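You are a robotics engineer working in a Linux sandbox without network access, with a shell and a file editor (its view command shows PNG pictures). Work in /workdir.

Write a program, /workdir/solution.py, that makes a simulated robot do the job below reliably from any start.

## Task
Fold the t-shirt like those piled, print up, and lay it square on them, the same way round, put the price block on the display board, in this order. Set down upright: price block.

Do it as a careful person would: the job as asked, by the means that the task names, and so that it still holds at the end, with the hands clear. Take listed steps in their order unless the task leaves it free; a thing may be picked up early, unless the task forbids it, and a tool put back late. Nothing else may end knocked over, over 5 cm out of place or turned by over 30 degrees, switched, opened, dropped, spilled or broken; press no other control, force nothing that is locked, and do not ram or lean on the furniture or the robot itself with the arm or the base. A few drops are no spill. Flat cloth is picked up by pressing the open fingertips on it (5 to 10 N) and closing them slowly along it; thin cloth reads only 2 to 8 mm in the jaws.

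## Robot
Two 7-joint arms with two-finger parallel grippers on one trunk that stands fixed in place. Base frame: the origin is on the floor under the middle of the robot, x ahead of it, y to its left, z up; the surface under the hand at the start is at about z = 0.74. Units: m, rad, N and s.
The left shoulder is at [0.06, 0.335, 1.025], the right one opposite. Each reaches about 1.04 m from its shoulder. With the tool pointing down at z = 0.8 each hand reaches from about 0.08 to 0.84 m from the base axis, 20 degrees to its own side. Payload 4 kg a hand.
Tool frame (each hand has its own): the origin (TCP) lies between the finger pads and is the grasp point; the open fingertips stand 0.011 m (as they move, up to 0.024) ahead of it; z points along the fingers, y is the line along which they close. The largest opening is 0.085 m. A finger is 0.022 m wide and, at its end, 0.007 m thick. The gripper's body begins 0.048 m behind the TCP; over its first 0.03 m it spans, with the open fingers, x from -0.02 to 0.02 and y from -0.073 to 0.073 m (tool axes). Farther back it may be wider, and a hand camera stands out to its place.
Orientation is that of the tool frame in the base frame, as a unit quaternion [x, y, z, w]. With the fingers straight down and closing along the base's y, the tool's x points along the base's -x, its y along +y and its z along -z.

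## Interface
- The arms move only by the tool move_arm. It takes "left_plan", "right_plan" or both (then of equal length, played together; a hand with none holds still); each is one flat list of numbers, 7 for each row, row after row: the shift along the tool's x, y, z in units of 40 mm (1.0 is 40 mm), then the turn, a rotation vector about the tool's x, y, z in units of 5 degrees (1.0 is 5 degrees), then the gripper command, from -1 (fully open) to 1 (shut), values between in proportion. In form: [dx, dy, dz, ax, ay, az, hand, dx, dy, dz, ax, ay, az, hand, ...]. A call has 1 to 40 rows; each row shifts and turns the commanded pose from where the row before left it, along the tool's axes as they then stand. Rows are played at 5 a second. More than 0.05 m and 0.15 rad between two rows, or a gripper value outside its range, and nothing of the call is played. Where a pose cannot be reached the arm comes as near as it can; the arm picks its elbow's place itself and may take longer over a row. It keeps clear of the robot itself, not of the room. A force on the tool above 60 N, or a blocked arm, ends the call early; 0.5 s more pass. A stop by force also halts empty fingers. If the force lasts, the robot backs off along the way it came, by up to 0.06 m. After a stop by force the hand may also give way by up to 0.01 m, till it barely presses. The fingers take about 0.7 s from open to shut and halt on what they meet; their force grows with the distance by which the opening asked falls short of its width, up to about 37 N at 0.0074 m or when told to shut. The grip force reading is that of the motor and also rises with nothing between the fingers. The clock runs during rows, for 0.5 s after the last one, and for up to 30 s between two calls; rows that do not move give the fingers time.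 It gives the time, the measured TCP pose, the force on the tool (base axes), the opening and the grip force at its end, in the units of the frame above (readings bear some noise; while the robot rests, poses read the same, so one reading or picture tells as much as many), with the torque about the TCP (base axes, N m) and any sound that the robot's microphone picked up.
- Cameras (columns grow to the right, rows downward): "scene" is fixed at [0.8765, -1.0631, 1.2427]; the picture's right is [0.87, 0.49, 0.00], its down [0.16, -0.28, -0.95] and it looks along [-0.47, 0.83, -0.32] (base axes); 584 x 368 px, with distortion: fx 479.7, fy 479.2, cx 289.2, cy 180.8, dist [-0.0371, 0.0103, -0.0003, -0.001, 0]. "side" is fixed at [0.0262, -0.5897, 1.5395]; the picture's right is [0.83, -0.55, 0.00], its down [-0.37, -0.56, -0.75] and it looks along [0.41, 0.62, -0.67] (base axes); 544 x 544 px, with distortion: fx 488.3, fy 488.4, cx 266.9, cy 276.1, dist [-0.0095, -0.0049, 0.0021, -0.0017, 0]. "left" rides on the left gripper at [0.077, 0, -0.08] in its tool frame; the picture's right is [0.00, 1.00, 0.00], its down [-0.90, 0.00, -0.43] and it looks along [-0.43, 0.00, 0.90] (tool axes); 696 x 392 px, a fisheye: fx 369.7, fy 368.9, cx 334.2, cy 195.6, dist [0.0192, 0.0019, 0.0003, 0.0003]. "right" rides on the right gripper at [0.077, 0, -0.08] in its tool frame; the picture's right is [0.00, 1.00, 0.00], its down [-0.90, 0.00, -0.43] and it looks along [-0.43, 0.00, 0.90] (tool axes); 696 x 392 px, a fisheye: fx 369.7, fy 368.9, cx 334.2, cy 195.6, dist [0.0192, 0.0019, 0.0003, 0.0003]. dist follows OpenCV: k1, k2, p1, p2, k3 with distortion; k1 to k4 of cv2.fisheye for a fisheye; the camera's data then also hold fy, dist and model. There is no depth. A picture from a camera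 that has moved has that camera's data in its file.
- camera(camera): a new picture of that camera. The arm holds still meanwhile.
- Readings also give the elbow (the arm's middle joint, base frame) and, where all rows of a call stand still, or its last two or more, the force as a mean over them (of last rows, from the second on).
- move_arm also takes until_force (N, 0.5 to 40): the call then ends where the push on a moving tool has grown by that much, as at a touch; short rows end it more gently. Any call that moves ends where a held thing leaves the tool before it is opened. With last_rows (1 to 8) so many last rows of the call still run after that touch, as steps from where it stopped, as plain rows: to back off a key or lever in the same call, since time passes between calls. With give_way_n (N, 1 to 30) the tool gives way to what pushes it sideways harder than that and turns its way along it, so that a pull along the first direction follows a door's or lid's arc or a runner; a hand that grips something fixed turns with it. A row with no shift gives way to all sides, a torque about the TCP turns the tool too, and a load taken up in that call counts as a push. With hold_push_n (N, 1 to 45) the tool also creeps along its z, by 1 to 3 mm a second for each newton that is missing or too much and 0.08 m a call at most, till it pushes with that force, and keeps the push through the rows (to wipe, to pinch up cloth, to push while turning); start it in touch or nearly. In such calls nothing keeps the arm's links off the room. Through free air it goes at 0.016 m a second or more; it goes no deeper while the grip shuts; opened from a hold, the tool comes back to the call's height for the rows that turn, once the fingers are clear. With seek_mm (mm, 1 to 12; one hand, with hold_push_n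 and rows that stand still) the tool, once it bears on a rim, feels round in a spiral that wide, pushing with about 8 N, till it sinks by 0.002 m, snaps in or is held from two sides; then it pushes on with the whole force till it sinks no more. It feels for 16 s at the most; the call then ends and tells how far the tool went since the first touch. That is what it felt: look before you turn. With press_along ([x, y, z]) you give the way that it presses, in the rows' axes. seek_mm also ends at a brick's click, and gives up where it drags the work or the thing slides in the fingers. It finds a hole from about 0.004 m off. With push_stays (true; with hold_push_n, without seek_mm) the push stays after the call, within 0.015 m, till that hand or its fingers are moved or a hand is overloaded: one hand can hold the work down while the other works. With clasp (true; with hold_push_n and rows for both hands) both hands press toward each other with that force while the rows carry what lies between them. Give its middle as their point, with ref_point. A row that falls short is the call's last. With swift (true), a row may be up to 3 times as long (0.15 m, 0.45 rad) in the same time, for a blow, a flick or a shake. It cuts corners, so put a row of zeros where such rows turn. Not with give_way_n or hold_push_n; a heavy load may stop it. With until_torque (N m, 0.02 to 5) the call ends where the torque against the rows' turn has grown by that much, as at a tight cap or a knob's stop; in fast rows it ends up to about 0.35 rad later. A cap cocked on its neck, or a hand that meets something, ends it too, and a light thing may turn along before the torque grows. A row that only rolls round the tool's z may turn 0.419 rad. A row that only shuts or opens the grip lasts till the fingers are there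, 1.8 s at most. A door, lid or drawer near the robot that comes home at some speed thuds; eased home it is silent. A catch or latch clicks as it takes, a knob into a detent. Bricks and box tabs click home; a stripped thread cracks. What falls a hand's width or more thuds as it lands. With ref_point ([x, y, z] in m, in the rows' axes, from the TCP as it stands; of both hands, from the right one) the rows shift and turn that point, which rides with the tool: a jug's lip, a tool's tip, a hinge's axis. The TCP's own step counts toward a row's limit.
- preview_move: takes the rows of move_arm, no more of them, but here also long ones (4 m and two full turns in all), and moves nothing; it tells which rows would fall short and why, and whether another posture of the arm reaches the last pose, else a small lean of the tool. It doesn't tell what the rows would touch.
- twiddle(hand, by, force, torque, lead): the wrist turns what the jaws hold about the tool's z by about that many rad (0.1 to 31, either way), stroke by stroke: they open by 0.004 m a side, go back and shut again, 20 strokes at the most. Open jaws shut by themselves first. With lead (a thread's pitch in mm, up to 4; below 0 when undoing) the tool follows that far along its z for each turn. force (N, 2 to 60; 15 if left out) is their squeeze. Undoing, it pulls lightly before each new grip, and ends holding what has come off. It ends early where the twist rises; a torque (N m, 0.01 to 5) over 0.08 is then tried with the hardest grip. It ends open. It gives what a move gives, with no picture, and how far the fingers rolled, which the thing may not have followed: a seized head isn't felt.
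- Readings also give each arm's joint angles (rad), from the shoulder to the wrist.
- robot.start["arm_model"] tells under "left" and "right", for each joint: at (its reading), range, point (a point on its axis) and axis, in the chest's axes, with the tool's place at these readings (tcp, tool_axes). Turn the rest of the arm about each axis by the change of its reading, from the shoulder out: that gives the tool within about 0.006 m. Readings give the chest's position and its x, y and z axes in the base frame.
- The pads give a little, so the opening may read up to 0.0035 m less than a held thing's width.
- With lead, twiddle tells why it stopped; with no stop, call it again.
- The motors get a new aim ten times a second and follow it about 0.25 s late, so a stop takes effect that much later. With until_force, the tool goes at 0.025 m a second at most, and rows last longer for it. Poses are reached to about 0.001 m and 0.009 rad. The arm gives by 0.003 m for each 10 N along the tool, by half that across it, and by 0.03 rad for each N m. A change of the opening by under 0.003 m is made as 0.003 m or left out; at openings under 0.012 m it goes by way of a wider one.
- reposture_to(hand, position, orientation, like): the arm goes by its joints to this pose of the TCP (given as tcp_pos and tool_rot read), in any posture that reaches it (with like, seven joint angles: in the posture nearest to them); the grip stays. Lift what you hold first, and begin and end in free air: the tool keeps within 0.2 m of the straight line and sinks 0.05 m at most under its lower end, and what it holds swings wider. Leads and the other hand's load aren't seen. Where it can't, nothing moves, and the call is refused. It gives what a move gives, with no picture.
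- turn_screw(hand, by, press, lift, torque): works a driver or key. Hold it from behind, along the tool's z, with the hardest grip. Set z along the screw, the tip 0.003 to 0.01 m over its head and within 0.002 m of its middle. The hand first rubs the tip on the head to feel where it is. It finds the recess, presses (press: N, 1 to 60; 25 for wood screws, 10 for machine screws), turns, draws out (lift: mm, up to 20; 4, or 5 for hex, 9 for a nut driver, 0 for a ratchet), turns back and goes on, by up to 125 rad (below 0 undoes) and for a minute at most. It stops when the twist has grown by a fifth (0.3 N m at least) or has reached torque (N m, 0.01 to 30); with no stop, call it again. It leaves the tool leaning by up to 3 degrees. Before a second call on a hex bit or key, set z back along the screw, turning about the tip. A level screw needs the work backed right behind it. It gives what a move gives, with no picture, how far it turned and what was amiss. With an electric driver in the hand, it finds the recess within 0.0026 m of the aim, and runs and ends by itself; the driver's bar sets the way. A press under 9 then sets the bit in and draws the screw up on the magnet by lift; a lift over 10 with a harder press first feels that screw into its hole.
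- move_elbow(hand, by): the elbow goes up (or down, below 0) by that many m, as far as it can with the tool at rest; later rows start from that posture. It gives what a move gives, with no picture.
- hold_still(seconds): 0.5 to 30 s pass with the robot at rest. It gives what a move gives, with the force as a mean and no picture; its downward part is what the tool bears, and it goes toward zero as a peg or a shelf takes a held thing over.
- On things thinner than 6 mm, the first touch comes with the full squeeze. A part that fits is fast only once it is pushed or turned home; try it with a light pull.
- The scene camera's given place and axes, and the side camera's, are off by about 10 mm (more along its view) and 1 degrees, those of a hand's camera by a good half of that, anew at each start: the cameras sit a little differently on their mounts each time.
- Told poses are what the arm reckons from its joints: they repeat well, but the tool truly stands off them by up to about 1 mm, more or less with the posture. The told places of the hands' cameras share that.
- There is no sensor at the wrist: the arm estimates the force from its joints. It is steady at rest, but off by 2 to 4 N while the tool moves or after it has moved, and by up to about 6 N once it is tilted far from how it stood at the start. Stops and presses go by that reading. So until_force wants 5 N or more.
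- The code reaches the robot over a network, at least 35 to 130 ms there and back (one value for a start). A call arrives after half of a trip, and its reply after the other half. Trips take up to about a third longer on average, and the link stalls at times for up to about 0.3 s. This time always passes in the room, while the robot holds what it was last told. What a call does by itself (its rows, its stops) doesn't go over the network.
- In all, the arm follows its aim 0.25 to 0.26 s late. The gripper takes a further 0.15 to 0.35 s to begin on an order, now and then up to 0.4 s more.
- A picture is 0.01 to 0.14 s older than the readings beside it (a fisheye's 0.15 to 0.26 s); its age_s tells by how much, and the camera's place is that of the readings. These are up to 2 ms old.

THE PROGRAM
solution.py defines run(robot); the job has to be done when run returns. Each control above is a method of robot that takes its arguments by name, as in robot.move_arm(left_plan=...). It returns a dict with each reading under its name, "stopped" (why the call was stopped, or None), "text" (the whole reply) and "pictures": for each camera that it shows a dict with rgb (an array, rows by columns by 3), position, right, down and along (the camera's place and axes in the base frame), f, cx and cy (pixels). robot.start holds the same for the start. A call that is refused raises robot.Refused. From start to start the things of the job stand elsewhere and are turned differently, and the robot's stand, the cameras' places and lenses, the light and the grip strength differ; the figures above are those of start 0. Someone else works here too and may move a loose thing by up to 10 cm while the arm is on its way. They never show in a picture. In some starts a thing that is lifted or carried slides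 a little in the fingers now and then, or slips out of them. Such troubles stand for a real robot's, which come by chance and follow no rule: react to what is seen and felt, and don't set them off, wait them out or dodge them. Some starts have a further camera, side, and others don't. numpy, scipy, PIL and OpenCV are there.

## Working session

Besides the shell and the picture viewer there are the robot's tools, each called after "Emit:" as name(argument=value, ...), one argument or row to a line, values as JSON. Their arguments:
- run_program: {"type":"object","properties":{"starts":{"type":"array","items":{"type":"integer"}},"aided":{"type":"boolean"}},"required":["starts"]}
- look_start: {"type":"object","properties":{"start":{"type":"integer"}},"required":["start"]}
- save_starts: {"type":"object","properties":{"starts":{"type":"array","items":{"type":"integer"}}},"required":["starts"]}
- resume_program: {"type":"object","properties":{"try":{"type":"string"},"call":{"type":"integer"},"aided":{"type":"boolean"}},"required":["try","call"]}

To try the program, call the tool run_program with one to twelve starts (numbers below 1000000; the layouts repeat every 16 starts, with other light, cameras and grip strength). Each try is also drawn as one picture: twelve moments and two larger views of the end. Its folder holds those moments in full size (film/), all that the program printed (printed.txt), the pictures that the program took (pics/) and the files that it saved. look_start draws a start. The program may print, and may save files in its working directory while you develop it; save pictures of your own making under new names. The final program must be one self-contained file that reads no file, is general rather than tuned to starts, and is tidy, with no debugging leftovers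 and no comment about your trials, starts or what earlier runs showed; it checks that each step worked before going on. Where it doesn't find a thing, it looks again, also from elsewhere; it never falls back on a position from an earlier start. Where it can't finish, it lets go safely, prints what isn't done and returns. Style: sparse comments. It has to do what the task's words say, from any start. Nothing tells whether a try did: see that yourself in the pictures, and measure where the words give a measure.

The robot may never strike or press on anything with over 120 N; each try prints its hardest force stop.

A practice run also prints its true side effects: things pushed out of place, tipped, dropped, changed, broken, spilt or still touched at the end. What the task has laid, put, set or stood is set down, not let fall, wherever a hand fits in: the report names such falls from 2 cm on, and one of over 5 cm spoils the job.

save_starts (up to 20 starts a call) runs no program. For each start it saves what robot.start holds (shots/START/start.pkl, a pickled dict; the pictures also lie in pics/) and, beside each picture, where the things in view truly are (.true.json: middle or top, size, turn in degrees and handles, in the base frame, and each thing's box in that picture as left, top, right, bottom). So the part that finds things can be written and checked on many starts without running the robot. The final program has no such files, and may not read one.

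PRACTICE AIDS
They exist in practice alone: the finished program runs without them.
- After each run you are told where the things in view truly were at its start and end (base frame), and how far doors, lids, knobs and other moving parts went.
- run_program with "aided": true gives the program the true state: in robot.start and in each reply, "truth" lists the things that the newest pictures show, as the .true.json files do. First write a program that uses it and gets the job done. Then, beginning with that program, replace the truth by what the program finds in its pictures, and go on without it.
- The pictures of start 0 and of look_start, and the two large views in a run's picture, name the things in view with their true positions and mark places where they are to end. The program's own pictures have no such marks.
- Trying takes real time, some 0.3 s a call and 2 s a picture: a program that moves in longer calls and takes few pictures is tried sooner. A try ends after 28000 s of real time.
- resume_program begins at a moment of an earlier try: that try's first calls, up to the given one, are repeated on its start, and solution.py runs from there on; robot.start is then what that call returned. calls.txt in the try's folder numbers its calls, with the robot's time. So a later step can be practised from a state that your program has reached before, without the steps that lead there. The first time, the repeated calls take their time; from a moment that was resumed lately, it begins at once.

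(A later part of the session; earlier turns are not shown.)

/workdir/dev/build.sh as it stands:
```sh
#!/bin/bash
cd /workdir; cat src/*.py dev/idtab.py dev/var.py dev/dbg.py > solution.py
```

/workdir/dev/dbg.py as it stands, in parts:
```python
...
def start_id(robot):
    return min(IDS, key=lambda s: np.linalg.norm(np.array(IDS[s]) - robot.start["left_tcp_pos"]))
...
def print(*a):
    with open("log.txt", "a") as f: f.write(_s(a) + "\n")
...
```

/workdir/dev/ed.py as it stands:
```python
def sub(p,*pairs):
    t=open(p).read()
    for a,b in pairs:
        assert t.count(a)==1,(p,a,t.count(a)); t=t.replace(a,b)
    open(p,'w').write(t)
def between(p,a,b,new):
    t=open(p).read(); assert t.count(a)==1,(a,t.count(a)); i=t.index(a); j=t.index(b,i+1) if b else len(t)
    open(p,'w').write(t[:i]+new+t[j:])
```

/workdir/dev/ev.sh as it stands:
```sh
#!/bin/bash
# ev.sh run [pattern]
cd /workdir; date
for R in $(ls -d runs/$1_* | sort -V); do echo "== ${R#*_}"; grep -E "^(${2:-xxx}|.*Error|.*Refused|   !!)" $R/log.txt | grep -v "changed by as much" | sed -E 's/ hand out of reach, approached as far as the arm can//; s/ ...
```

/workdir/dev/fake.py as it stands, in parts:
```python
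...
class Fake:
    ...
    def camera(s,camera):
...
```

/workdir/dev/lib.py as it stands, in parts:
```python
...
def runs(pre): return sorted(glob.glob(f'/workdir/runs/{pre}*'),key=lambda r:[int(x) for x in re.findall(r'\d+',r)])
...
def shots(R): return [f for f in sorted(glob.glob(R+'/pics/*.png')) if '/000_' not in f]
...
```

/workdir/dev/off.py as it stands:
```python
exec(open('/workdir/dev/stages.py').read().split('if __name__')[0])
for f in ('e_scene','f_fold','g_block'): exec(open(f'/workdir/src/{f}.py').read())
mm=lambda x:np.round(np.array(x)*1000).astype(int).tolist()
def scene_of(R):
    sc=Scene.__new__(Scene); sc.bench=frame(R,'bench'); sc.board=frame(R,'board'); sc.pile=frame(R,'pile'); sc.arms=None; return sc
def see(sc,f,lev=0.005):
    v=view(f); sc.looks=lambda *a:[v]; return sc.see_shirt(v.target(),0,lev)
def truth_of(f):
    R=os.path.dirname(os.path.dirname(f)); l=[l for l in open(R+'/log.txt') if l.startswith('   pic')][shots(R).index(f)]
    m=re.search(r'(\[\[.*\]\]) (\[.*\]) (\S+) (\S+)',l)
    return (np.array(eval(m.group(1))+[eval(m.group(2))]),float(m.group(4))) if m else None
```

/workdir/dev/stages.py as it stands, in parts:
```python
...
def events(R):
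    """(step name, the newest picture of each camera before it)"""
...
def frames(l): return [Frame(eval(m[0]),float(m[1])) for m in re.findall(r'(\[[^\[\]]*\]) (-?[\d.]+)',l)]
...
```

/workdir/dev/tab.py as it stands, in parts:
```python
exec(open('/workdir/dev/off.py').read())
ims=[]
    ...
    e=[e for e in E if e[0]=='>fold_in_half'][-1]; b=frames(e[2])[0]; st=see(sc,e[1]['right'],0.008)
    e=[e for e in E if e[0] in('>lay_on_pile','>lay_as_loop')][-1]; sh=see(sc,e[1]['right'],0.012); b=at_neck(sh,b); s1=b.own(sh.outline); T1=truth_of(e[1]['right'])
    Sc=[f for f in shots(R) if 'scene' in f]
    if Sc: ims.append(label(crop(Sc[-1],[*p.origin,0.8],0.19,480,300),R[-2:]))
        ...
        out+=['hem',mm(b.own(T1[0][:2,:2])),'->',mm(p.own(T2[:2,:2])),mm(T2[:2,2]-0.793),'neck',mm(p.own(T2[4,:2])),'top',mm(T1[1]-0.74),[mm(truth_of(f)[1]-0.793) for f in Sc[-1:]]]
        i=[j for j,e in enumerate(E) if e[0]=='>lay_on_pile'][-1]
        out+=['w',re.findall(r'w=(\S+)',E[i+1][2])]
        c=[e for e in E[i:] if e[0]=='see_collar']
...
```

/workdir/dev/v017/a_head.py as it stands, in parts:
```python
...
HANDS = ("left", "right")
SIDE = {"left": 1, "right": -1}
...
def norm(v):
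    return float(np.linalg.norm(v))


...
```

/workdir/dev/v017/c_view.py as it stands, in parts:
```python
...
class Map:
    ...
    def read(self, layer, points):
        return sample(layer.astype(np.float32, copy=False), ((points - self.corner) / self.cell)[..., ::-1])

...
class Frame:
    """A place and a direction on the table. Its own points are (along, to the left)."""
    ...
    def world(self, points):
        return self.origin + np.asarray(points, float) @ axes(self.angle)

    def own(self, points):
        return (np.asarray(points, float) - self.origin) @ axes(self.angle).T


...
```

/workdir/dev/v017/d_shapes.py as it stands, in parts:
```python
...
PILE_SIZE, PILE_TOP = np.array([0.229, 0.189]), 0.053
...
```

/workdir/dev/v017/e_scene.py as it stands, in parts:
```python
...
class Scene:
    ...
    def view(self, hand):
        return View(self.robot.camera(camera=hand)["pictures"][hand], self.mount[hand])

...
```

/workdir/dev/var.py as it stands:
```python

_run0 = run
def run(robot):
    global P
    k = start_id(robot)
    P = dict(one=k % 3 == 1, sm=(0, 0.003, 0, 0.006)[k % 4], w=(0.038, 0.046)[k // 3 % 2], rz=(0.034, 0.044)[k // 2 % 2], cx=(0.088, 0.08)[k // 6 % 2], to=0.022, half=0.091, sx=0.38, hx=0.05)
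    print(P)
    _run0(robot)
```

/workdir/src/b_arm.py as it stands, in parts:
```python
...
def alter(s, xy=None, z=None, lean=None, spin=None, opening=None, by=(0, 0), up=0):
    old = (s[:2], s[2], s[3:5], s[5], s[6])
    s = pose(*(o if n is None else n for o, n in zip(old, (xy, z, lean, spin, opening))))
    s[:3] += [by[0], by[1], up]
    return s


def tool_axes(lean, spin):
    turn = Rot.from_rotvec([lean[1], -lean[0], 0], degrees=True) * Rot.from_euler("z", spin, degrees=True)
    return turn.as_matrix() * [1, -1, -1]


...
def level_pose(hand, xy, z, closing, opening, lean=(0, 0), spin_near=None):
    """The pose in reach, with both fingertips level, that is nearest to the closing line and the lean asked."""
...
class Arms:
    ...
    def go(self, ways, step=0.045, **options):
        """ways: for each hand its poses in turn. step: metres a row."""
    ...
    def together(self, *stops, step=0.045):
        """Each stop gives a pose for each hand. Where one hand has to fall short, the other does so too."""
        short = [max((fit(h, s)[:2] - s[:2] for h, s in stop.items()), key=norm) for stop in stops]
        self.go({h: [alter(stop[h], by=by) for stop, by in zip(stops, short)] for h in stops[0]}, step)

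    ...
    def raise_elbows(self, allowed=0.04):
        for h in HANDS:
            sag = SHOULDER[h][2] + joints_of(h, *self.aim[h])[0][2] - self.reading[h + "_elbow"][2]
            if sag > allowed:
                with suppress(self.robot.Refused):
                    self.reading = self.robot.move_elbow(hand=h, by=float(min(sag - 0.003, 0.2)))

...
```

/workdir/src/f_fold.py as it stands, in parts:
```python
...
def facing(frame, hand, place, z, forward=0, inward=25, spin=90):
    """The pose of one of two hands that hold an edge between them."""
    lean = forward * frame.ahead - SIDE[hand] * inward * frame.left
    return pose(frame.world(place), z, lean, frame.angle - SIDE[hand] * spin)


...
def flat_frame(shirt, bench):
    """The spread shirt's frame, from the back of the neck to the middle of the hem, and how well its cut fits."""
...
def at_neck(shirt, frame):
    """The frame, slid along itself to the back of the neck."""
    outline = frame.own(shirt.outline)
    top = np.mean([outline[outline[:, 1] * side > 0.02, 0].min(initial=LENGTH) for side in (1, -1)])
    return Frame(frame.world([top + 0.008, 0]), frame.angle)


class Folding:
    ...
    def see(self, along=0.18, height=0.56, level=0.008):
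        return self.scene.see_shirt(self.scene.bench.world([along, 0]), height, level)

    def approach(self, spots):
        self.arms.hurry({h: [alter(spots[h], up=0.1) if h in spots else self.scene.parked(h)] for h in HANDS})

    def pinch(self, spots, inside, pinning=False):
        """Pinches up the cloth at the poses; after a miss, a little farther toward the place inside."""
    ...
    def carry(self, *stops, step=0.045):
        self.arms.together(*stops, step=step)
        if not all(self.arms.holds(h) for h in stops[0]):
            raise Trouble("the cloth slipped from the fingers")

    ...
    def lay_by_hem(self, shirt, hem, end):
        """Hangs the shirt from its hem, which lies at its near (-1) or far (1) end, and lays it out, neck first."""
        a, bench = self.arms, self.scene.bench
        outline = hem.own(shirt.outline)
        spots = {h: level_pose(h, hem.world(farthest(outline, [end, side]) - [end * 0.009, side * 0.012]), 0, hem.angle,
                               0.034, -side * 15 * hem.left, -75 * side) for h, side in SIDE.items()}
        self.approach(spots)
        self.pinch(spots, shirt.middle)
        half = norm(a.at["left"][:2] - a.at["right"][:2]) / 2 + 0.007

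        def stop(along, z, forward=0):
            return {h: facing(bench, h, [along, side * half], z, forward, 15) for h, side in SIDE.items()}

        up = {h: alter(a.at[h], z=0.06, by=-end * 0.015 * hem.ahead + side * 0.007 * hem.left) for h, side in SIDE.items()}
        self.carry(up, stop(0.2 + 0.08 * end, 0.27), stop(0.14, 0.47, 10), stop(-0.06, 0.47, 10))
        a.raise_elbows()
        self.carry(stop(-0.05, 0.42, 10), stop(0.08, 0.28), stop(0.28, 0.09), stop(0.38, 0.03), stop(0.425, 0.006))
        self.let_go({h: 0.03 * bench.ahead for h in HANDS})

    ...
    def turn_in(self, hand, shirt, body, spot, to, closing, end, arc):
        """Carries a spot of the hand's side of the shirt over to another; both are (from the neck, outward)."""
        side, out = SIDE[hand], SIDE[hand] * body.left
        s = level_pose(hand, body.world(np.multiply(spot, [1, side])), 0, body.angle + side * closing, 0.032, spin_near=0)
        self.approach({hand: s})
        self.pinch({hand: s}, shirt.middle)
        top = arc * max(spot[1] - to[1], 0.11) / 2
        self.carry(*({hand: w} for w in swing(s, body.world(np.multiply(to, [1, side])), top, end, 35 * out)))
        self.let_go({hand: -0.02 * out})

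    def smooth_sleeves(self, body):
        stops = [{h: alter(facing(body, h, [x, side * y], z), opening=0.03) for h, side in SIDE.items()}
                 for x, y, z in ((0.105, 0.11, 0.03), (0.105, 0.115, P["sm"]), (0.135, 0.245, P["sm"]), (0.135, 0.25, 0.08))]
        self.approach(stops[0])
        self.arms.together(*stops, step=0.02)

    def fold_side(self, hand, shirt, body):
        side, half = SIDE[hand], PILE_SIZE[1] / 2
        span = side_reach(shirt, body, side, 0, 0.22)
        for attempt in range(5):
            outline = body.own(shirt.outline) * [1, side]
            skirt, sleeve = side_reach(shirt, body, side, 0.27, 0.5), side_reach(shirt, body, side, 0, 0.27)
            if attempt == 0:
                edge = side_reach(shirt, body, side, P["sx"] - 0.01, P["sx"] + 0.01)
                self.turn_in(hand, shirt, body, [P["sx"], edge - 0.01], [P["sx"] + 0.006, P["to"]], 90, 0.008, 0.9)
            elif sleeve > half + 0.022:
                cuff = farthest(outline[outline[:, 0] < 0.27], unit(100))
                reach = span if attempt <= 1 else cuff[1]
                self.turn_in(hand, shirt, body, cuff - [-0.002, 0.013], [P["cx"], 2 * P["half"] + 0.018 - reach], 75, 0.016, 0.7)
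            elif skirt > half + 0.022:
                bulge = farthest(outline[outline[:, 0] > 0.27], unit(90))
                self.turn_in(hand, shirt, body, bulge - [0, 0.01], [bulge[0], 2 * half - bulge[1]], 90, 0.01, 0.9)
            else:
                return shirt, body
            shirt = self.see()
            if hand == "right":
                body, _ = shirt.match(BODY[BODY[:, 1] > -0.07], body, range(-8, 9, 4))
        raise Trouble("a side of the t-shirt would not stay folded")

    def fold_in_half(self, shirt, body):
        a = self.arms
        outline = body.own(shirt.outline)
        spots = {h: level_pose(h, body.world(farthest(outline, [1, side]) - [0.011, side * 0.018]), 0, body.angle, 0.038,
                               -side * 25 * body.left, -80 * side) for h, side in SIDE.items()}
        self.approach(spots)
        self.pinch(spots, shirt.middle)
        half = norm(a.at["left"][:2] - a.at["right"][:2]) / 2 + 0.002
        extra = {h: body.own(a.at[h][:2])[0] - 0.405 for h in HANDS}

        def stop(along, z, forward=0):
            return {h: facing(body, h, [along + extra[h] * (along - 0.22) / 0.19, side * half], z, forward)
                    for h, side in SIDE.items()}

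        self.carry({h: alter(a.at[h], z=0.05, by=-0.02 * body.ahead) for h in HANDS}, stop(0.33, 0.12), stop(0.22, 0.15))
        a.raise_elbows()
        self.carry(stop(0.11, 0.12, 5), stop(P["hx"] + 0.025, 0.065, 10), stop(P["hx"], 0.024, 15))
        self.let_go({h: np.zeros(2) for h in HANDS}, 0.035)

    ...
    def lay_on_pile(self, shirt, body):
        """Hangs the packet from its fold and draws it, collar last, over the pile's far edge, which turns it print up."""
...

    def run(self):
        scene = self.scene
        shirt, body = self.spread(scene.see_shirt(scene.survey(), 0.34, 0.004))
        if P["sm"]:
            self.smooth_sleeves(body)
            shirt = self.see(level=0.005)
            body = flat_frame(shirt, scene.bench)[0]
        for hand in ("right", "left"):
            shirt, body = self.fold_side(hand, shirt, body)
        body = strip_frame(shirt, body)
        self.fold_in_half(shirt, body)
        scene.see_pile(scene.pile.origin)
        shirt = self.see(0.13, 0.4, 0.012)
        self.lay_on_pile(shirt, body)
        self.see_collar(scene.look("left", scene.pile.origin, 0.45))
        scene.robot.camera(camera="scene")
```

View /tmp/m2.jpg

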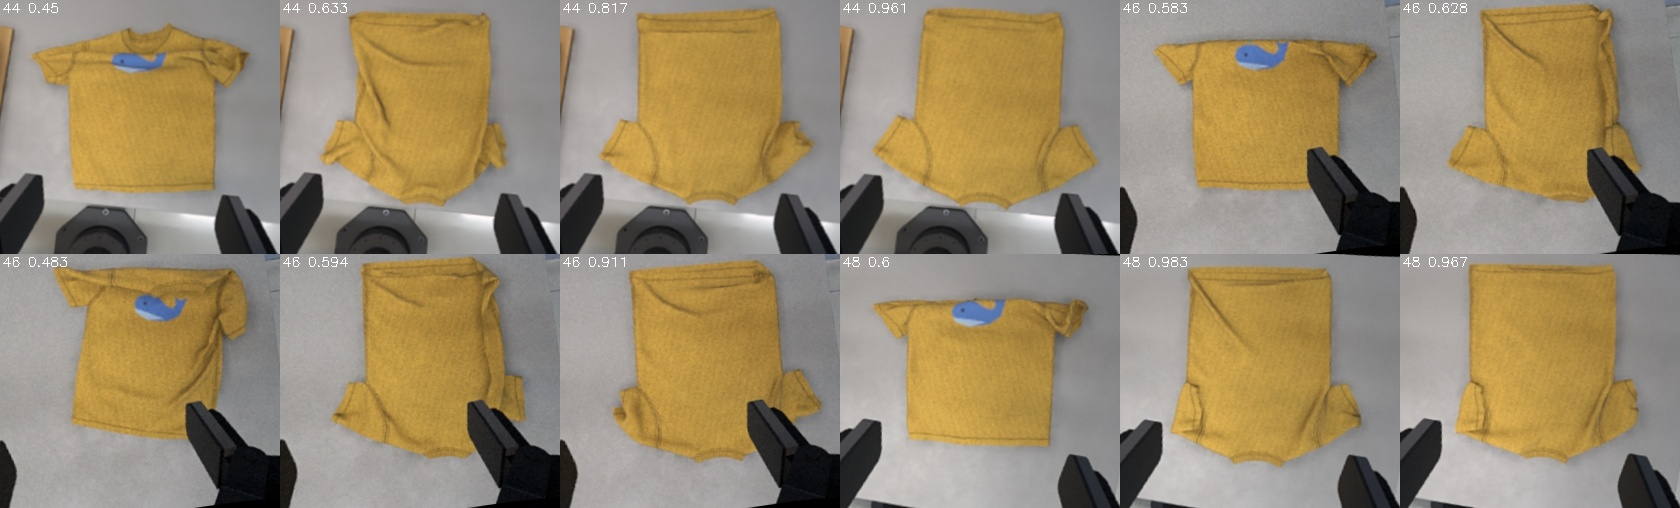

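```bash
cd /workdir && mkdir -p dev/v020 && cp src/*.py dev/v020/ && python3 - <<'E'
exec(open('dev/ed.py').read())
p='src/f_fold.py'
between(p,'    def smooth_sleeves(self','    def fold_side(self','')
sub(p,
('''        if P["sm"]:
            self.smooth_sleeves(body)
            shirt = self.see(level=0.005)
            body = flat_frame(shirt, scene.bench)[0]
''',''),
('''        self.pinch(spots, shirt.middle)
        half = norm(a.at["left"][:2] - a.at["right"][:2]) / 2 + 0.007''','''        self.pinch(spots, shirt.middle, P["pin"] > 0)
        half = norm(a.at["left"][:2] - a.at["right"][:2]) / 2 + 0.007'''),
('[end * 0.009, side * 0.012]','[end * 0.007, side * 0.012]'),
('self.pinch({hand: s}, shirt.middle)','self.pinch({hand: s}, shirt.middle)'),
('''[0.011, side * 0.018]), 0, body.angle, 0.038,''','''[0.008, side * 0.016]), 0, body.angle, 0.036,'''),
('''        self.pinch(spots, shirt.middle)
        half = norm(a.at["left"][:2] - a.at["right"][:2]) / 2 + 0.002
        extra = {h: body.own(a.at[h][:2])[0] - 0.405 for h in HANDS}''','''        self.pinch(spots, shirt.middle, True)
        half = norm(a.at["left"][:2] - a.at["right"][:2]) / 2 + 0.003
        extra = {h: body.own(a.at[h][:2])[0] - 0.398 for h in HANDS}'''),
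('stop(P["hx"], 0.024, 15))','stop(P["hx"], 0.018, 15))'),
('self.lay_on_pile(shirt, body)','self.lay_as_loop(shirt, body)'),
('''    def run(self):''','''    def lay_as_loop(self, shirt, body):
        """Hangs the packet from its open end and lays it, fold first, away from the robot, which turns it print up."""
        a, pile = self.arms, self.scene.pile
        outline = body.own(shirt.outline)
        half, spots = 0.072, {}
        for h, side in SIDE.items():
            first = min(outline[abs(outline[:, 1] - side * half) < 0.012, 0].min(), 0) - 0.009
            spots[h] = level_pose(h, body.world([(first + P["d"]) / 2, side * half]), 0, body.angle, P["d"] - first,
                                  -side * 25 * body.left, -80 * side)
        self.approach(spots)
        self.pinch(spots, shirt.middle, True)
        self.scene.view("left")
        goal = Frame(pile.world([0.097 - P["d"], 0]), pile.angle)

        def stop(frame, along, z, forward=0):
            return {h: facing(frame, h, [along, side * (half + 0.002)], z, forward) for h, side in SIDE.items()}

        self.carry({h: alter(a.at[h], z=0.07, by=0.015 * body.ahead) for h in HANDS},
                   stop(body, 0.11, 0.16), stop(body, 0.14, 0.23), stop(body, 0.14, 0.29))
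        a.raise_elbows()
        self.carry(stop(goal, -0.19, 0.29), *[stop(goal, -0.19, 0.25)] * 3)
        self.scene.robot.camera(camera="scene")
        self.carry(*(stop(goal, along, PILE_TOP + z, forward) for along, z, forward in
                     ((-0.175, 0.17, 0), (-0.12, 0.145, 0), (-0.055, 0.1, -10), (-0.012, 0.045, -20), (0, 0.01, -30))), step=0.03)
        self.scene.view("left")
        ways = {}
        for h in HANDS:
            s = alter(a.at[h], opening=P["o"])
            rear = s[2] + (P["o"] + 0.007) * max(-tool_axes(s[3:5], s[5])[:2, 2] @ pile.ahead, 0)
            ways[h] = [s, s, s] + [alter(s, by=(on + P["o"] / 2) * pile.ahead, up=max(PILE_TOP + z - rear, 0))
                                   for on, z in ((-0.01, P["rz"]), (0.035, P["rz"]), (0.035, 0.12))]
        a.together(*({h: ways[h][i] for h in HANDS} for i in range(6)), step=0.02)
        a.go({h: [alter(a.at[h], z=0.22, by=[-0.05, 0.04 * side], lean=(0, -20 * side))] for h, side in SIDE.items()})

    def run(self):'''))
open('dev/var.py','w').write('''
_run0 = run
def run(robot):
    global P
    k = start_id(robot)
    P = dict(pin=k % 3, d=(0.036, 0.044)[k % 2], hx=(0.036, 0.044)[k % 2], o=(0.025, 0.04)[k // 4 % 2], rz=(0.016, 0.026)[k // 2 % 2], cx=0.083, to=0.036, half=0.092, sx=0.38)
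    print(P)
    _run0(robot)
''')
sub('dev/tab.py',("if e[0]=='>lay_on_pile'][-1]\n        out","if e[0] in('>lay_on_pile','>lay_as_loop')][-1]\n        out"))
E
dev/build.sh; python3 dev/fake.py 33 | tail -2| cut -c1-220;python3 dev/fake.py 46 | tail -2| cut -c1-220
```

```text
END real 5

END real 6
```

Emit:
run_program(
  starts=[44,45,46,47,48,49,50,51,53,54],
  aided=true,
)

```text
start 44: the program ran to its end; ended at 197 s after 84 calls; force stops 0; side effects: none; picture: runs/021_start44/film.png
truly, at the start (base frame, m): yellow t-shirt middle [0.678, -0.338, 0.772], its own corners (two of the hem, then the upper outer ends) [[0.599, -0.327, 0.741], [0.672, -0.334, 0.741], [0.707, -0.445, 0.741], [0.639, -0.252, 0.741]], the middle of its top edge [0.756, -0.377, 0.745], 21% lying open; price block middle [0.588, 0.545, 0.758], turned -91.0 degrees; display board top [0.509, 0.3, 0.752], turned -93.0 degrees; folded yellow t-shirt middle [0.672, 0.289, 0.783], turned -92.0 degrees; display board middle [0.639, 0.293, 0.746], turned -93.0 degrees; folded yellow t-shirt middle [0.675, 0.292, 0.762], turned -94.0 degrees
truly, at the end (base frame, m): yellow t-shirt middle [0.643, 0.272, 0.813], its own corners (two of the hem, then the upper outer ends) [[0.752, 0.298, 0.805], [0.781, 0.26, 0.805], [0.611, 0.295, 0.832], [0.618, 0.274, 0.807]], the middle of its top edge [0.703, 0.275, 0.809], 27% lying open; price block middle [0.507, 0.3, 0.77], turned -93.0 degrees; display board top [0.509, 0.3, 0.752], turned -93.0 degrees; folded yellow t-shirt middle [0.672, 0.289, 0.783], turned -92.0 degrees; display board middle [0.639, 0.293, 0.746], turned -93.0 degrees; folded yellow t-shirt middle [0.675, 0.292, 0.762], turned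 -94.0 degrees

start 45: the program ran to its end; ended at 198 s after 86 calls; force stops 0; side effects: none; picture: runs/021_start45/film.png
truly, at the start (base frame, m): yellow t-shirt middle [0.645, -0.473, 0.772], its own corners (two of the hem, then the upper outer ends) [[0.57, -0.448, 0.741], [0.64, -0.467, 0.741], [0.655, -0.583, 0.741], [0.623, -0.381, 0.741]], the middle of its top edge [0.715, -0.525, 0.745], 20% lying open; price block middle [0.534, 0.4, 0.758], turned -64.0 degrees; display board top [0.452, 0.15, 0.752], turned -85.0 degrees; folded yellow t-shirt middle [0.615, 0.161, 0.783], turned -84.0 degrees; display board middle [0.582, 0.161, 0.746], turned -85.0 degrees; folded yellow t-shirt middle [0.618, 0.165, 0.762], turned -86.0 degrees
truly, at the end (base frame, m): yellow t-shirt middle [0.575, 0.126, 0.797], its own corners (two of the hem, then the upper outer ends) [[0.572, 0.008, 0.743], [0.553, -0.002, 0.748], [0.622, 0.19, 0.806], [0.62, 0.178, 0.798]], the middle of its top edge [0.709, 0.164, 0.805], 33% lying open; price block middle [0.449, 0.152, 0.77], turned -86.0 degrees; display board top [0.452, 0.15, 0.752], turned -85.0 degrees; folded yellow t-shirt middle [0.616, 0.161, 0.783], turned -84.0 degrees; display board middle [0.582, 0.161, 0.746], turned -85.0 degrees; folded yellow t-shirt middle [0.618, 0.165, 0.762], turned -86.0 degrees

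start 46: the program ran to its end; ended at 240 s after 89 calls; force stops 0; side effects: none; picture: runs/021_start46/film.png
truly, at the start (base frame, m): yellow t-shirt middle [0.518, 0.024, 0.772], its own corners (two of the hem, then the upper outer ends) [[0.447, -0.013, 0.741], [0.51, 0.024, 0.741], [0.603, -0.046, 0.741], [0.436, 0.072, 0.741]], the middle of its top edge [0.604, 0.037, 0.745], 20% lying open; price block middle [0.413, 0.911, 0.758], turned -81.0 degrees; display board top [0.381, 0.712, 0.752], turned -105.0 degrees; folded yellow t-shirt middle [0.538, 0.667, 0.783], turned -105.0 degrees; folded yellow t-shirt middle [0.542, 0.669, 0.762], turned -106.0 degrees; display board middle [0.507, 0.678, 0.746], turned -105.0 degrees
truly, at the end (base frame, m): yellow t-shirt middle [0.635, 0.181, 0.75], its own corners (two of the hem, then the upper outer ends) [[0.848, 0.162, 0.748], [0.839, 0.129, 0.744], [0.553, 0.212, 0.748], [0.512, 0.19, 0.763]], the middle of its top edge [0.443, 0.224, 0.743], 47% lying open; price block middle [0.413, 0.911, 0.758], turned -81.0 degrees; display board top [0.381, 0.712, 0.752], turned -105.0 degrees; folded yellow t-shirt middle [0.538, 0.667, 0.783], turned -105.0 degrees; folded yellow t-shirt middle [0.542, 0.669, 0.762], turned -106.0 degrees; display board middle [0.507, 0.678, 0.746], turned -105.0 degrees

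start 47: the program ran to its end; ended at 160 s after 65 calls; force stops 0; side effects: kids tee is still touched; picture: runs/021_start47/film.png
truly, at the start (base frame, m): yellow t-shirt middle [0.459, -0.403, 0.772], its own corners (two of the hem, then the upper outer ends) [[0.382, -0.422, 0.741], [0.452, -0.401, 0.741], [0.526, -0.491, 0.741], [0.392, -0.337, 0.741]], the middle of its top edge [0.546, -0.411, 0.745], 21% lying open; price block middle [0.43, 0.504, 0.758], turned -69.0 degrees; display board top [0.365, 0.31, 0.752], turned -93.0 degrees; folded yellow t-shirt middle [0.528, 0.298, 0.783], turned -93.0 degrees; folded yellow t-shirt middle [0.531, 0.301, 0.762], turned -94.0 degrees; display board middle [0.495, 0.302, 0.746], turned -93.0 degrees
truly, at the end (base frame, m): yellow t-shirt middle [0.558, -0.148, 0.773], its own corners (two of the hem, then the upper outer ends) [[0.473, -0.132, 0.791], [0.518, -0.171, 0.831], [0.506, -0.122, 0.767], [0.536, -0.186, 0.81]], the middle of its top edge [0.484, -0.194, 0.805], 22% lying open; price block middle [0.43, 0.504, 0.758], turned -69.0 degrees; display board top [0.365, 0.31, 0.752], turned -93.0 degrees; folded yellow t-shirt middle [0.528, 0.298, 0.783], turned -93.0 degrees; folded yellow t-shirt middle [0.531, 0.301, 0.762], turned -94.0 degrees; display board middle [0.495, 0.302, 0.746], turned -93.0 degrees

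start 48: the program ran to its end; ended at 218 s after 93 calls; force stops 0; side effects: none; picture: runs/021_start48/film.png
truly, at the start (base frame, m): yellow t-shirt middle [0.53, -0.367, 0.772], its own corners (two of the hem, then the upper outer ends) [[0.456, -0.396, 0.741], [0.523, -0.366, 0.741], [0.608, -0.445, 0.741], [0.454, -0.311, 0.741]], the middle of its top edge [0.617, -0.363, 0.745], 20% lying open; price block middle [0.403, 0.467, 0.758], turned -84.0 degrees; display board top [0.376, 0.209, 0.752], turned -74.0 degrees; folded yellow t-shirt middle [0.534, 0.253, 0.783], turned -73.0 degrees; folded yellow t-shirt middle [0.536, 0.256, 0.762], turned -74.0 degrees; display board middle [0.501, 0.245, 0.746], turned -74.0 degrees
truly, at the end (base frame, m): yellow t-shirt middle [0.455, 0.163, 0.782], its own corners (two of the hem, then the upper outer ends) [[0.513, 0.307, 0.798], [0.586, 0.248, 0.799], [0.383, 0.105, 0.765], [0.471, 0.067, 0.756]], the middle of its top edge [0.39, 0.02, 0.742], 41% lying open; price block middle [0.374, 0.209, 0.775], turned -73.0 degrees; display board top [0.376, 0.209, 0.752], turned -74.0 degrees; folded yellow t-shirt middle [0.534, 0.253, 0.783], turned -73.0 degrees

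start 49: the program ran to its end; ended at 188 s after 83 calls; force stops 0; side effects: none; picture: runs/021_start49/film.png
truly, at the start (base frame, m): yellow t-shirt middle [0.639, -0.446, 0.772], its own corners (two of the hem, then the upper outer ends) [[0.561, -0.434, 0.741], [0.633, -0.441, 0.741], [0.666, -0.553, 0.741], [0.602, -0.359, 0.741]], the middle of its top edge [0.716, -0.487, 0.745], 21% lying open; price block middle [0.585, 0.312, 0.758], turned -87.0 degrees; display board top [0.515, 0.114, 0.752], turned -88.0 degrees; folded yellow t-shirt middle [0.679, 0.118, 0.783], turned -87.0 degrees; display board middle [0.645, 0.119, 0.746], turned -88.0 degrees; folded yellow t-shirt middle [0.681, 0.121, 0.762], turned -89.0 degrees
truly, at the end (base frame, m): yellow t-shirt middle [0.646, 0.141, 0.812], its own corners (two of the hem, then the upper outer ends) [[0.762, 0.133, 0.808], [0.776, 0.079, 0.804], [0.64, 0.13, 0.825], [0.673, 0.06, 0.81]], the middle of its top edge [0.67, 0.221, 0.798], 29% lying open; price block middle [0.513, 0.114, 0.77], turned -88.0 degrees; display board top [0.515, 0.114, 0.752], turned -88.0 degrees; folded yellow t-shirt middle [0.679, 0.118, 0.783], turned -87.0 degrees; display board middle [0.645, 0.119, 0.746], turned -88.0 degrees; folded yellow t-shirt middle [0.681, 0.121, 0.762], turned -89.0 degrees

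start 50: the program ran to its end; ended at 197 s after 82 calls; force stops 0; side effects: none; picture: runs/021_start50/film.png
truly, at the start (base frame, m): yellow t-shirt middle [0.652, -0.438, 0.772], its own corners (two of the hem, then the upper outer ends) [[0.573, -0.447, 0.741], [0.645, -0.435, 0.741], [0.707, -0.534, 0.741], [0.592, -0.365, 0.741]], the middle of its top edge [0.737, -0.456, 0.745], 21% lying open; price block middle [0.511, 0.403, 0.758], turned -84.0 degrees; display board top [0.46, 0.152, 0.752], turned -87.0 degrees; folded yellow t-shirt middle [0.624, 0.158, 0.783], turned -86.0 degrees; folded yellow t-shirt middle [0.626, 0.161, 0.762], turned -88.0 degrees; display board middle [0.59, 0.158, 0.746], turned -87.0 degrees
truly, at the end (base frame, m): yellow t-shirt middle [0.553, 0.101, 0.787], its own corners (two of the hem, then the upper outer ends) [[0.637, 0.18, 0.815], [0.715, 0.15, 0.803], [0.454, 0.066, 0.767], [0.523, 0.0, 0.773]], the middle of its top edge [0.451, -0.02, 0.742], 39% lying open; price block middle [0.451, 0.145, 0.773], turned -92.0 degrees; display board top [0.46, 0.152, 0.752], turned -87.0 degrees; folded yellow t-shirt middle [0.624, 0.158, 0.783], turned -86.0 degrees; display board middle [0.59, 0.158, 0.746], turned -87.0 degrees; folded yellow t-shirt middle [0.626, 0.161, 0.762], turned -88.0 degrees

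start 51: the program ran to its end; ended at 191 s after 82 calls; force stops 0; side effects: none; picture: runs/021_start51/film.png
truly, at the start (base frame, m): yellow t-shirt middle [0.681, -0.469, 0.772], its own corners (two of the hem, then the upper outer ends) [[0.604, -0.449, 0.741], [0.676, -0.463, 0.741], [0.697, -0.578, 0.741], [0.652, -0.379, 0.741]], the middle of its top edge [0.754, -0.516, 0.745], 21% lying open; price block middle [0.519, 0.378, 0.758], turned -63.0 degrees; display board top [0.461, 0.207, 0.752], turned -97.0 degrees; folded yellow t-shirt middle [0.623, 0.185, 0.783], turned -96.0 degrees; folded yellow t-shirt middle [0.626, 0.188, 0.762], turned -98.0 degrees; display board middle [0.59, 0.191, 0.746], turned -97.0 degrees
truly, at the end (base frame, m): yellow t-shirt middle [0.644, 0.212, 0.815], its own corners (two of the hem, then the upper outer ends) [[0.722, 0.188, 0.795], [0.663, 0.217, 0.795], [0.681, 0.221, 0.828], [0.652, 0.208, 0.795]], the middle of its top edge [0.74, 0.182, 0.791], 22% lying open; price block middle [0.456, 0.207, 0.77], turned -98.0 degrees; display board top [0.461, 0.207, 0.752], turned -97.0 degrees; folded yellow t-shirt middle [0.623, 0.185, 0.783], turned -96.0 degrees; display board middle [0.59, 0.191, 0.746], turned -97.0 degrees; folded yellow t-shirt middle [0.626, 0.188, 0.762], turned -98.0 degrees

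start 53: the program ran to its end; ended at 210 s after 92 calls; force stops 0; side effects: none; picture: runs/021_start53/film.png
truly, at the start (base frame, m): yellow t-shirt middle [0.505, -0.268, 0.772], its own corners (two of the hem, then the upper outer ends) [[0.426, -0.275, 0.741], [0.498, -0.265, 0.741], [0.557, -0.365, 0.741], [0.448, -0.193, 0.741]], the middle of its top edge [0.589, -0.289, 0.745], 21% lying open; price block middle [0.472, 0.503, 0.758], turned -101.0 degrees; display board top [0.426, 0.291, 0.752], turned -88.0 degrees; folded yellow t-shirt middle [0.589, 0.295, 0.783], turned -87.0 degrees; folded yellow t-shirt middle [0.592, 0.299, 0.762], turned -88.0 degrees; display board middle [0.556, 0.296, 0.746], turned -88.0 degrees
truly, at the end (base frame, m): yellow t-shirt middle [0.588, 0.291, 0.809], its own corners (two of the hem, then the upper outer ends) [[0.645, 0.303, 0.817], [0.669, 0.281, 0.818], [0.599, 0.324, 0.812], [0.619, 0.255, 0.808]], the middle of its top edge [0.667, 0.293, 0.83], 25% lying open; price block middle [0.42, 0.29, 0.77], turned -88.0 degrees; display board top [0.426, 0.291, 0.752], turned -88.0 degrees; folded yellow t-shirt middle [0.589, 0.296, 0.783], turned -87.0 degrees; display board middle [0.556, 0.296, 0.746], turned -88.0 degrees; folded yellow t-shirt middle [0.592, 0.299, 0.762], turned -88.0 degrees

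start 54: the program ran to its end; ended at 196 s after 83 calls; force stops 0; side effects: none; picture: runs/021_start54/film.png
truly, at the start (base frame, m): yellow t-shirt middle [0.707, -0.388, 0.772], its own corners (two of the hem, then the upper outer ends) [[0.63, -0.367, 0.741], [0.702, -0.382, 0.741], [0.723, -0.497, 0.741], [0.679, -0.297, 0.741]], the middle of its top edge [0.779, -0.436, 0.745], 20% lying open; price block middle [0.599, 0.504, 0.758], turned -114.0 degrees; display board top [0.569, 0.258, 0.752], turned -95.0 degrees; folded yellow t-shirt middle [0.732, 0.241, 0.783], turned -95.0 degrees; display board middle [0.699, 0.246, 0.746], turned -95.0 degrees; folded yellow t-shirt middle [0.735, 0.244, 0.762], turned -96.0 degrees
truly, at the end (base frame, m): yellow t-shirt middle [0.761, 0.237, 0.809], its own corners (two of the hem, then the upper outer ends) [[0.861, 0.25, 0.796], [0.898, 0.207, 0.751], [0.745, 0.255, 0.817], [0.771, 0.21, 0.803]], the middle of its top edge [0.82, 0.251, 0.819], 23% lying open; price block middle [0.567, 0.258, 0.77], turned -95.0 degrees; display board top [0.569, 0.258, 0.752], turned -95.0 degrees; folded yellow t-shirt middle [0.732, 0.241, 0.783], turned -95.0 degrees; display board middle [0.699, 0.246, 0.746], turned -95.0 degrees; folded yellow t-shirt middle [0.735, 0.244, 0.762], turned -96.0 degrees
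```

```bash
cd /workdir && python3 dev/stages.py 021 0.002 && python3 dev/tab.py 021;  dev/ev.sh 021 "Trouble in (go|pinch|carry)" 100 | tr '\n' ' ' | sed 's/== /\n/g' | awk 'NF>1'
```

```text
44 hemW 151 L [207, 212] W [187, 182] hem [[2, 7], [4, -34]] -> [[78, 12], [108, -25]] [12, 12] neck [29, -12] top 34 [83] w ['3.9', '5.9']
45 hemW 146 L [217, 223] W [176, 171] hem [[71, 27], [66, -34]] -> [[-60, -150], [-80, -158]] [-50, -45] neck [92, -10] top 50 [35] w ['4.0', '3.6']
/workdir/runs/021_start46 IndexError('list index out of range')
/workdir/runs/021_start47 TypeError('expected str, bytes or os.PathLike object, not NoneType')
48 hemW 153 L [219, 210] W [181, 176] hem [[38, 11], [27, -16]] -> [[0, 59], [48, -21]] [4, 6] neck [-207, -179] top 45 [61] w ['2.1', '5.3']
49 hemW 160 L [210, 209] W [182, 183] hem [[23, 9], [14, -41]] -> [[80, 12], [91, -43]] [15, 11] neck [-7, 105] top 38 [65] w ['8.4', '4.4']
50 hemW 153 L [207, 206] W [173, 169] hem [[10, -1], [5, -24]] -> [[10, 22], [85, -14]] [21, 10] neck [-188, -165] top 40 [53] w ['4.0', '4.3']
51 hemW 146 L [224, 230] W [175, 178] hem [[49, 7], [55, -17]] -> [[97, 12], [36, 36]] [2, 2] neck [116, 8] top 45 [54] w ['6.1', '5.3']
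53 hemW 153 L [206, 211] W [188, 176] hem [[18, -1], [17, -16]] -> [[55, 5], [78, -19]] [24, 25] neck [77, -7] top 38 [49] w ['4.1', '6.3']
54 hemW 158 L [201, 205] W [183, 180] hem [[14, 9], [-19, -58]] -> [[124, 18], [164, -22]] [3, -42] neck [83, 17] top 46 [51] w ['4.4', '8.5']
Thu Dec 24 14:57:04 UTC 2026 
start47    !! 65 stopped in left hand): the held thing left the tool; the commanded pose is now the measured Trouble in go stopped in left hand): the held thing left the tool; the commanded pose is now the mea Trouble in carry stopped in left hand): the held thing left the tool; the commanded pose is now the  
start53    !! 78 stopped in left hand): the held thing left the tool; the commanded pose is now the measured Trouble in go stopped in left hand): the held thing left the tool; the commanded pose is now the mea 
```

View /tmp/m1.jpg

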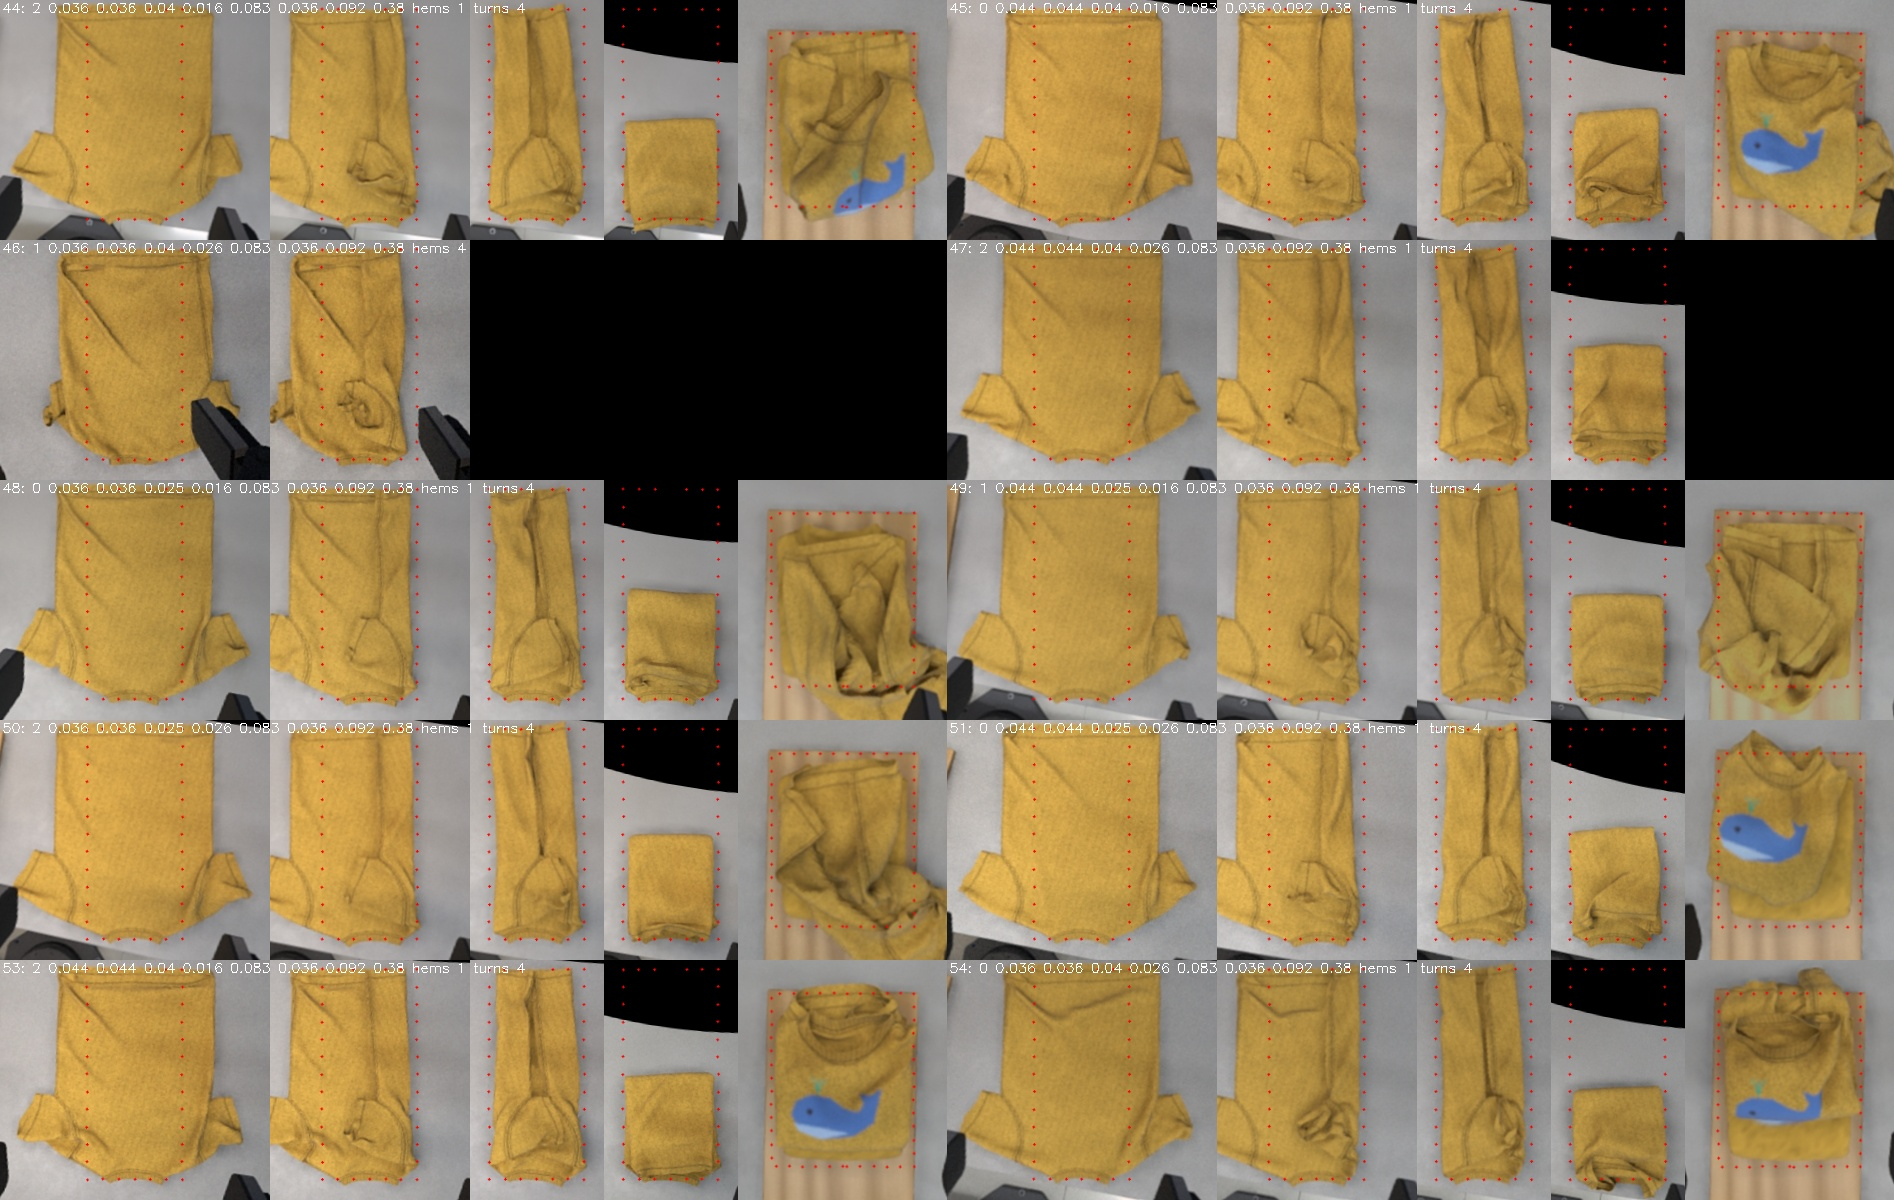

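```bash
cd /workdir && cat > dev/lat.py <<'E'
exec(open('/workdir/dev/off.py').read())
rows=[]
for pre in sys.argv[1:]:
  for R in runs(pre):
    try:
        E=events(R); sc=scene_of(R); p=sc.pile
        i=[j for j,e in enumerate(E) if e[0]=='>lay_on_pile'][-1]; e=E[i]; b=frames(e[2])[0]
        sh=see(sc,e[1]['right'],0.012); b=at_neck(sh,b); T1=truth_of(e[1]['right'])[0]
        g=[b.own(eval(x)[:2]) for x in re.findall(r'at=(\[.*?\])',E[i+1][2])]; w=[float(x) for x in re.findall(r'w=(\S+)',E[i+1][2])]
        if len(g)<2: continue
        files=shots(R); later=files[files.index(e[1]['right'])+1:]
        Ts=[truth_of(f)[0] for f in later[:2]]
        hang=Ts[0] if p.own(Ts[0][2,:2])[0]>0.11 else None
        T2=Ts[1] if hang is not None else Ts[0]
        mid=(g[0][1]+g[1][1])/2
        r=[b.own(T1[4,:2])[1]*1000,mid*1000,(g[0][0]-g[1][0])*1000,w[0]-w[1],p.own(T2[4,:2])[1]*1000]
        rows.append(r)
        print(R[-11:],'neck0 %d mid %d dx %d dw %.1f -> %d'%tuple(r),'moved %d'%(r[4]-r[0]+r[1]/2),w,'cuffs',mm(b.own(T1[2:4,:2])[:,1]),mm(p.own(T2[2:4,:2])[:,1]),*(['hang',mm(p.own(hang[:,:2])[:,1])] if hang is not None else []))
    except Exception as x: pass
A=np.array(rows); y=A[:,4]-A[:,0]+A[:,1]/2; X=np.c_[np.ones(len(A)),A[:,:4]]
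c=np.linalg.lstsq(X,y,rcond=None)[0]; print(c.round(2),y.std(),(y-X@c).std())
E
python3 dev/lat.py 017 018 019 020
```

```text
017_start28 neck0 -9 mid 12 dx -8 dw -2.4 -> -23 moved -7 [4.3, 6.7] cuffs [47, -35] [24, -16]
017_start35 neck0 -6 mid 18 dx -19 dw 1.5 -> -1 moved 13 [7.0, 5.5] cuffs [38, -58] [33, -58]
017_start36 neck0 -2 mid 8 dx -14 dw 2.4 -> 4 moved 11 [7.7, 5.3] cuffs [36, -70] [34, -71]
017_start37 neck0 -4 mid 7 dx -3 dw -1.5 -> 2 moved 10 [7.2, 8.7] cuffs [54, -65] [52, -70]
017_start38 neck0 -5 mid 2 dx -11 dw 0.8 -> 1 moved 8 [6.4, 5.6] cuffs [43, -68] [52, -58]
017_start39 neck0 -11 mid 11 dx -16 dw -0.5 -> -10 moved 6 [5.5, 6.0] cuffs [1, -49] [-5, -50]
017_start40 neck0 -2 mid 7 dx -6 dw -0.3 -> -5 moved 0 [6.3, 6.6] cuffs [7, -45] [5, -47]
017_start41 neck0 13 mid -2 dx 7 dw -1.7 -> 11 moved -3 [5.2, 6.9] cuffs [29, -70] [31, -70]
017_start42 neck0 -9 mid 8 dx -17 dw -0.8 -> -13 moved 0 [5.2, 6.0] cuffs [27, -72] [16, -55]
017_start43 neck0 -6 mid -4 dx 8 dw -1.2 -> -15 moved -10 [5.3, 6.5] cuffs [28, -70] [31, -65]
017_start45 neck0 -9 mid 16 dx -22 dw -1.6 -> -28 moved -10 [4.8, 6.4] cuffs [25, -70] [28, -64]
017_start46 neck0 -8 mid 0 dx 5 dw -1.2 -> -6 moved 1 [6.0, 7.2] cuffs [21, -56] [17, -21]
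018_start35 neck0 9 mid 7 dx -5 dw 0.0 -> 0 moved -5 [5.5, 5.5] cuffs [39, -54] [36, -55]
018_start39 neck0 0 mid -3 dx 0 dw -1.1 -> 0 moved -1 [5.3, 6.4] cuffs [18, -55] [26, -45]
018_start43 neck0 -11 mid -7 dx 15 dw -0.5 -> 6 moved 14 [6.0, 6.5] cuffs [4, -56] [16, -36]
019_start44 neck0 -13 mid 10 dx -7 dw 0.0 -> -11 moved 6 [5.5, 5.5] cuffs [28, -60] [36, -44]
019_start45 neck0 -4 mid -3 dx 4 dw -0.4 -> -10 moved -7 [6.4, 6.8] cuffs [30, -56] [30, -55]
019_start47 neck0 2 mid -4 dx 4 dw -0.6 -> 37 moved 33 [5.3, 5.9] cuffs [36, -53] [42, -40]
019_start48 neck0 7 mid -4 dx 3 dw 1.1 -> 29 moved 20 [8.0, 6.9] cuffs [10, -6] [19, 1]
019_start49 neck0 -5 mid 17 dx -19 dw 1.6 -> -13 moved 0 [7.6, 6.0] cuffs [52, -62] [47, -46]
019_start50 neck0 -5 mid 0 dx -2 dw 1.2 -> 5 moved 10 [6.5, 5.3] cuffs [-9, -65] [1, -56]
019_start51 neck0 5 mid -5 dx 8 dw -0.8 -> 17 moved 9 [5.3, 6.1] cuffs [56, -60] [59, -53]
019_start52 neck0 -15 mid 3 dx -7 dw 0.0 -> -9 moved 7 [4.8, 4.8] cuffs [5, -55] [7, -48]
019_start53 neck0 -4 mid 1 dx 0 dw -1.8 -> -22 moved -17 [5.2, 7.0] cuffs [19, -38] [11, -46]
019_start54 neck0 7 mid 3 dx 0 dw 1.8 -> 34 moved 28 [7.0, 5.2] cuffs [24, -56] [24, -24]
019_start55 neck0 -14 mid 15 dx -12 dw 0.0 -> -12 moved 9 [5.7, 5.7] cuffs [-2, -60] [3, -60]
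020_start44 neck0 -10 mid -1 dx 2 dw -1.9 -> -32 moved -23 [4.3, 6.2] cuffs [38, -53] [31, -53] hang [63, -44, 31, -48, -26]
020_start47 neck0 -2 mid -3 dx -1 dw 0.6 -> -2 moved -1 [7.7, 7.1] cuffs [51, -60] [42, -40] hang [36, -49, 39, -45, -8]
020_start48 neck0 0 mid 7 dx -1 dw 0.7 -> -24 moved -20 [7.6, 6.9] cuffs [11, -9] [11, -2] hang [39, -50, 16, -1, -14]
020_start50 neck0 -11 mid 8 dx -6 dw -0.6 -> -28 moved -12 [5.9, 6.5] cuffs [10, -54] [33, -44] hang [51, -49, 29, -44, -26]
020_start54 neck0 4 mid -3 dx 5 dw -2.6 -> -10 moved -16 [4.1, 6.7] cuffs [34, -34] [30, -33] hang [56, -42, 32, -27, -2]
[ 5.02  0.04 -0.19  0.1   6.15] 13.36569901281959 11.102112051894702
```

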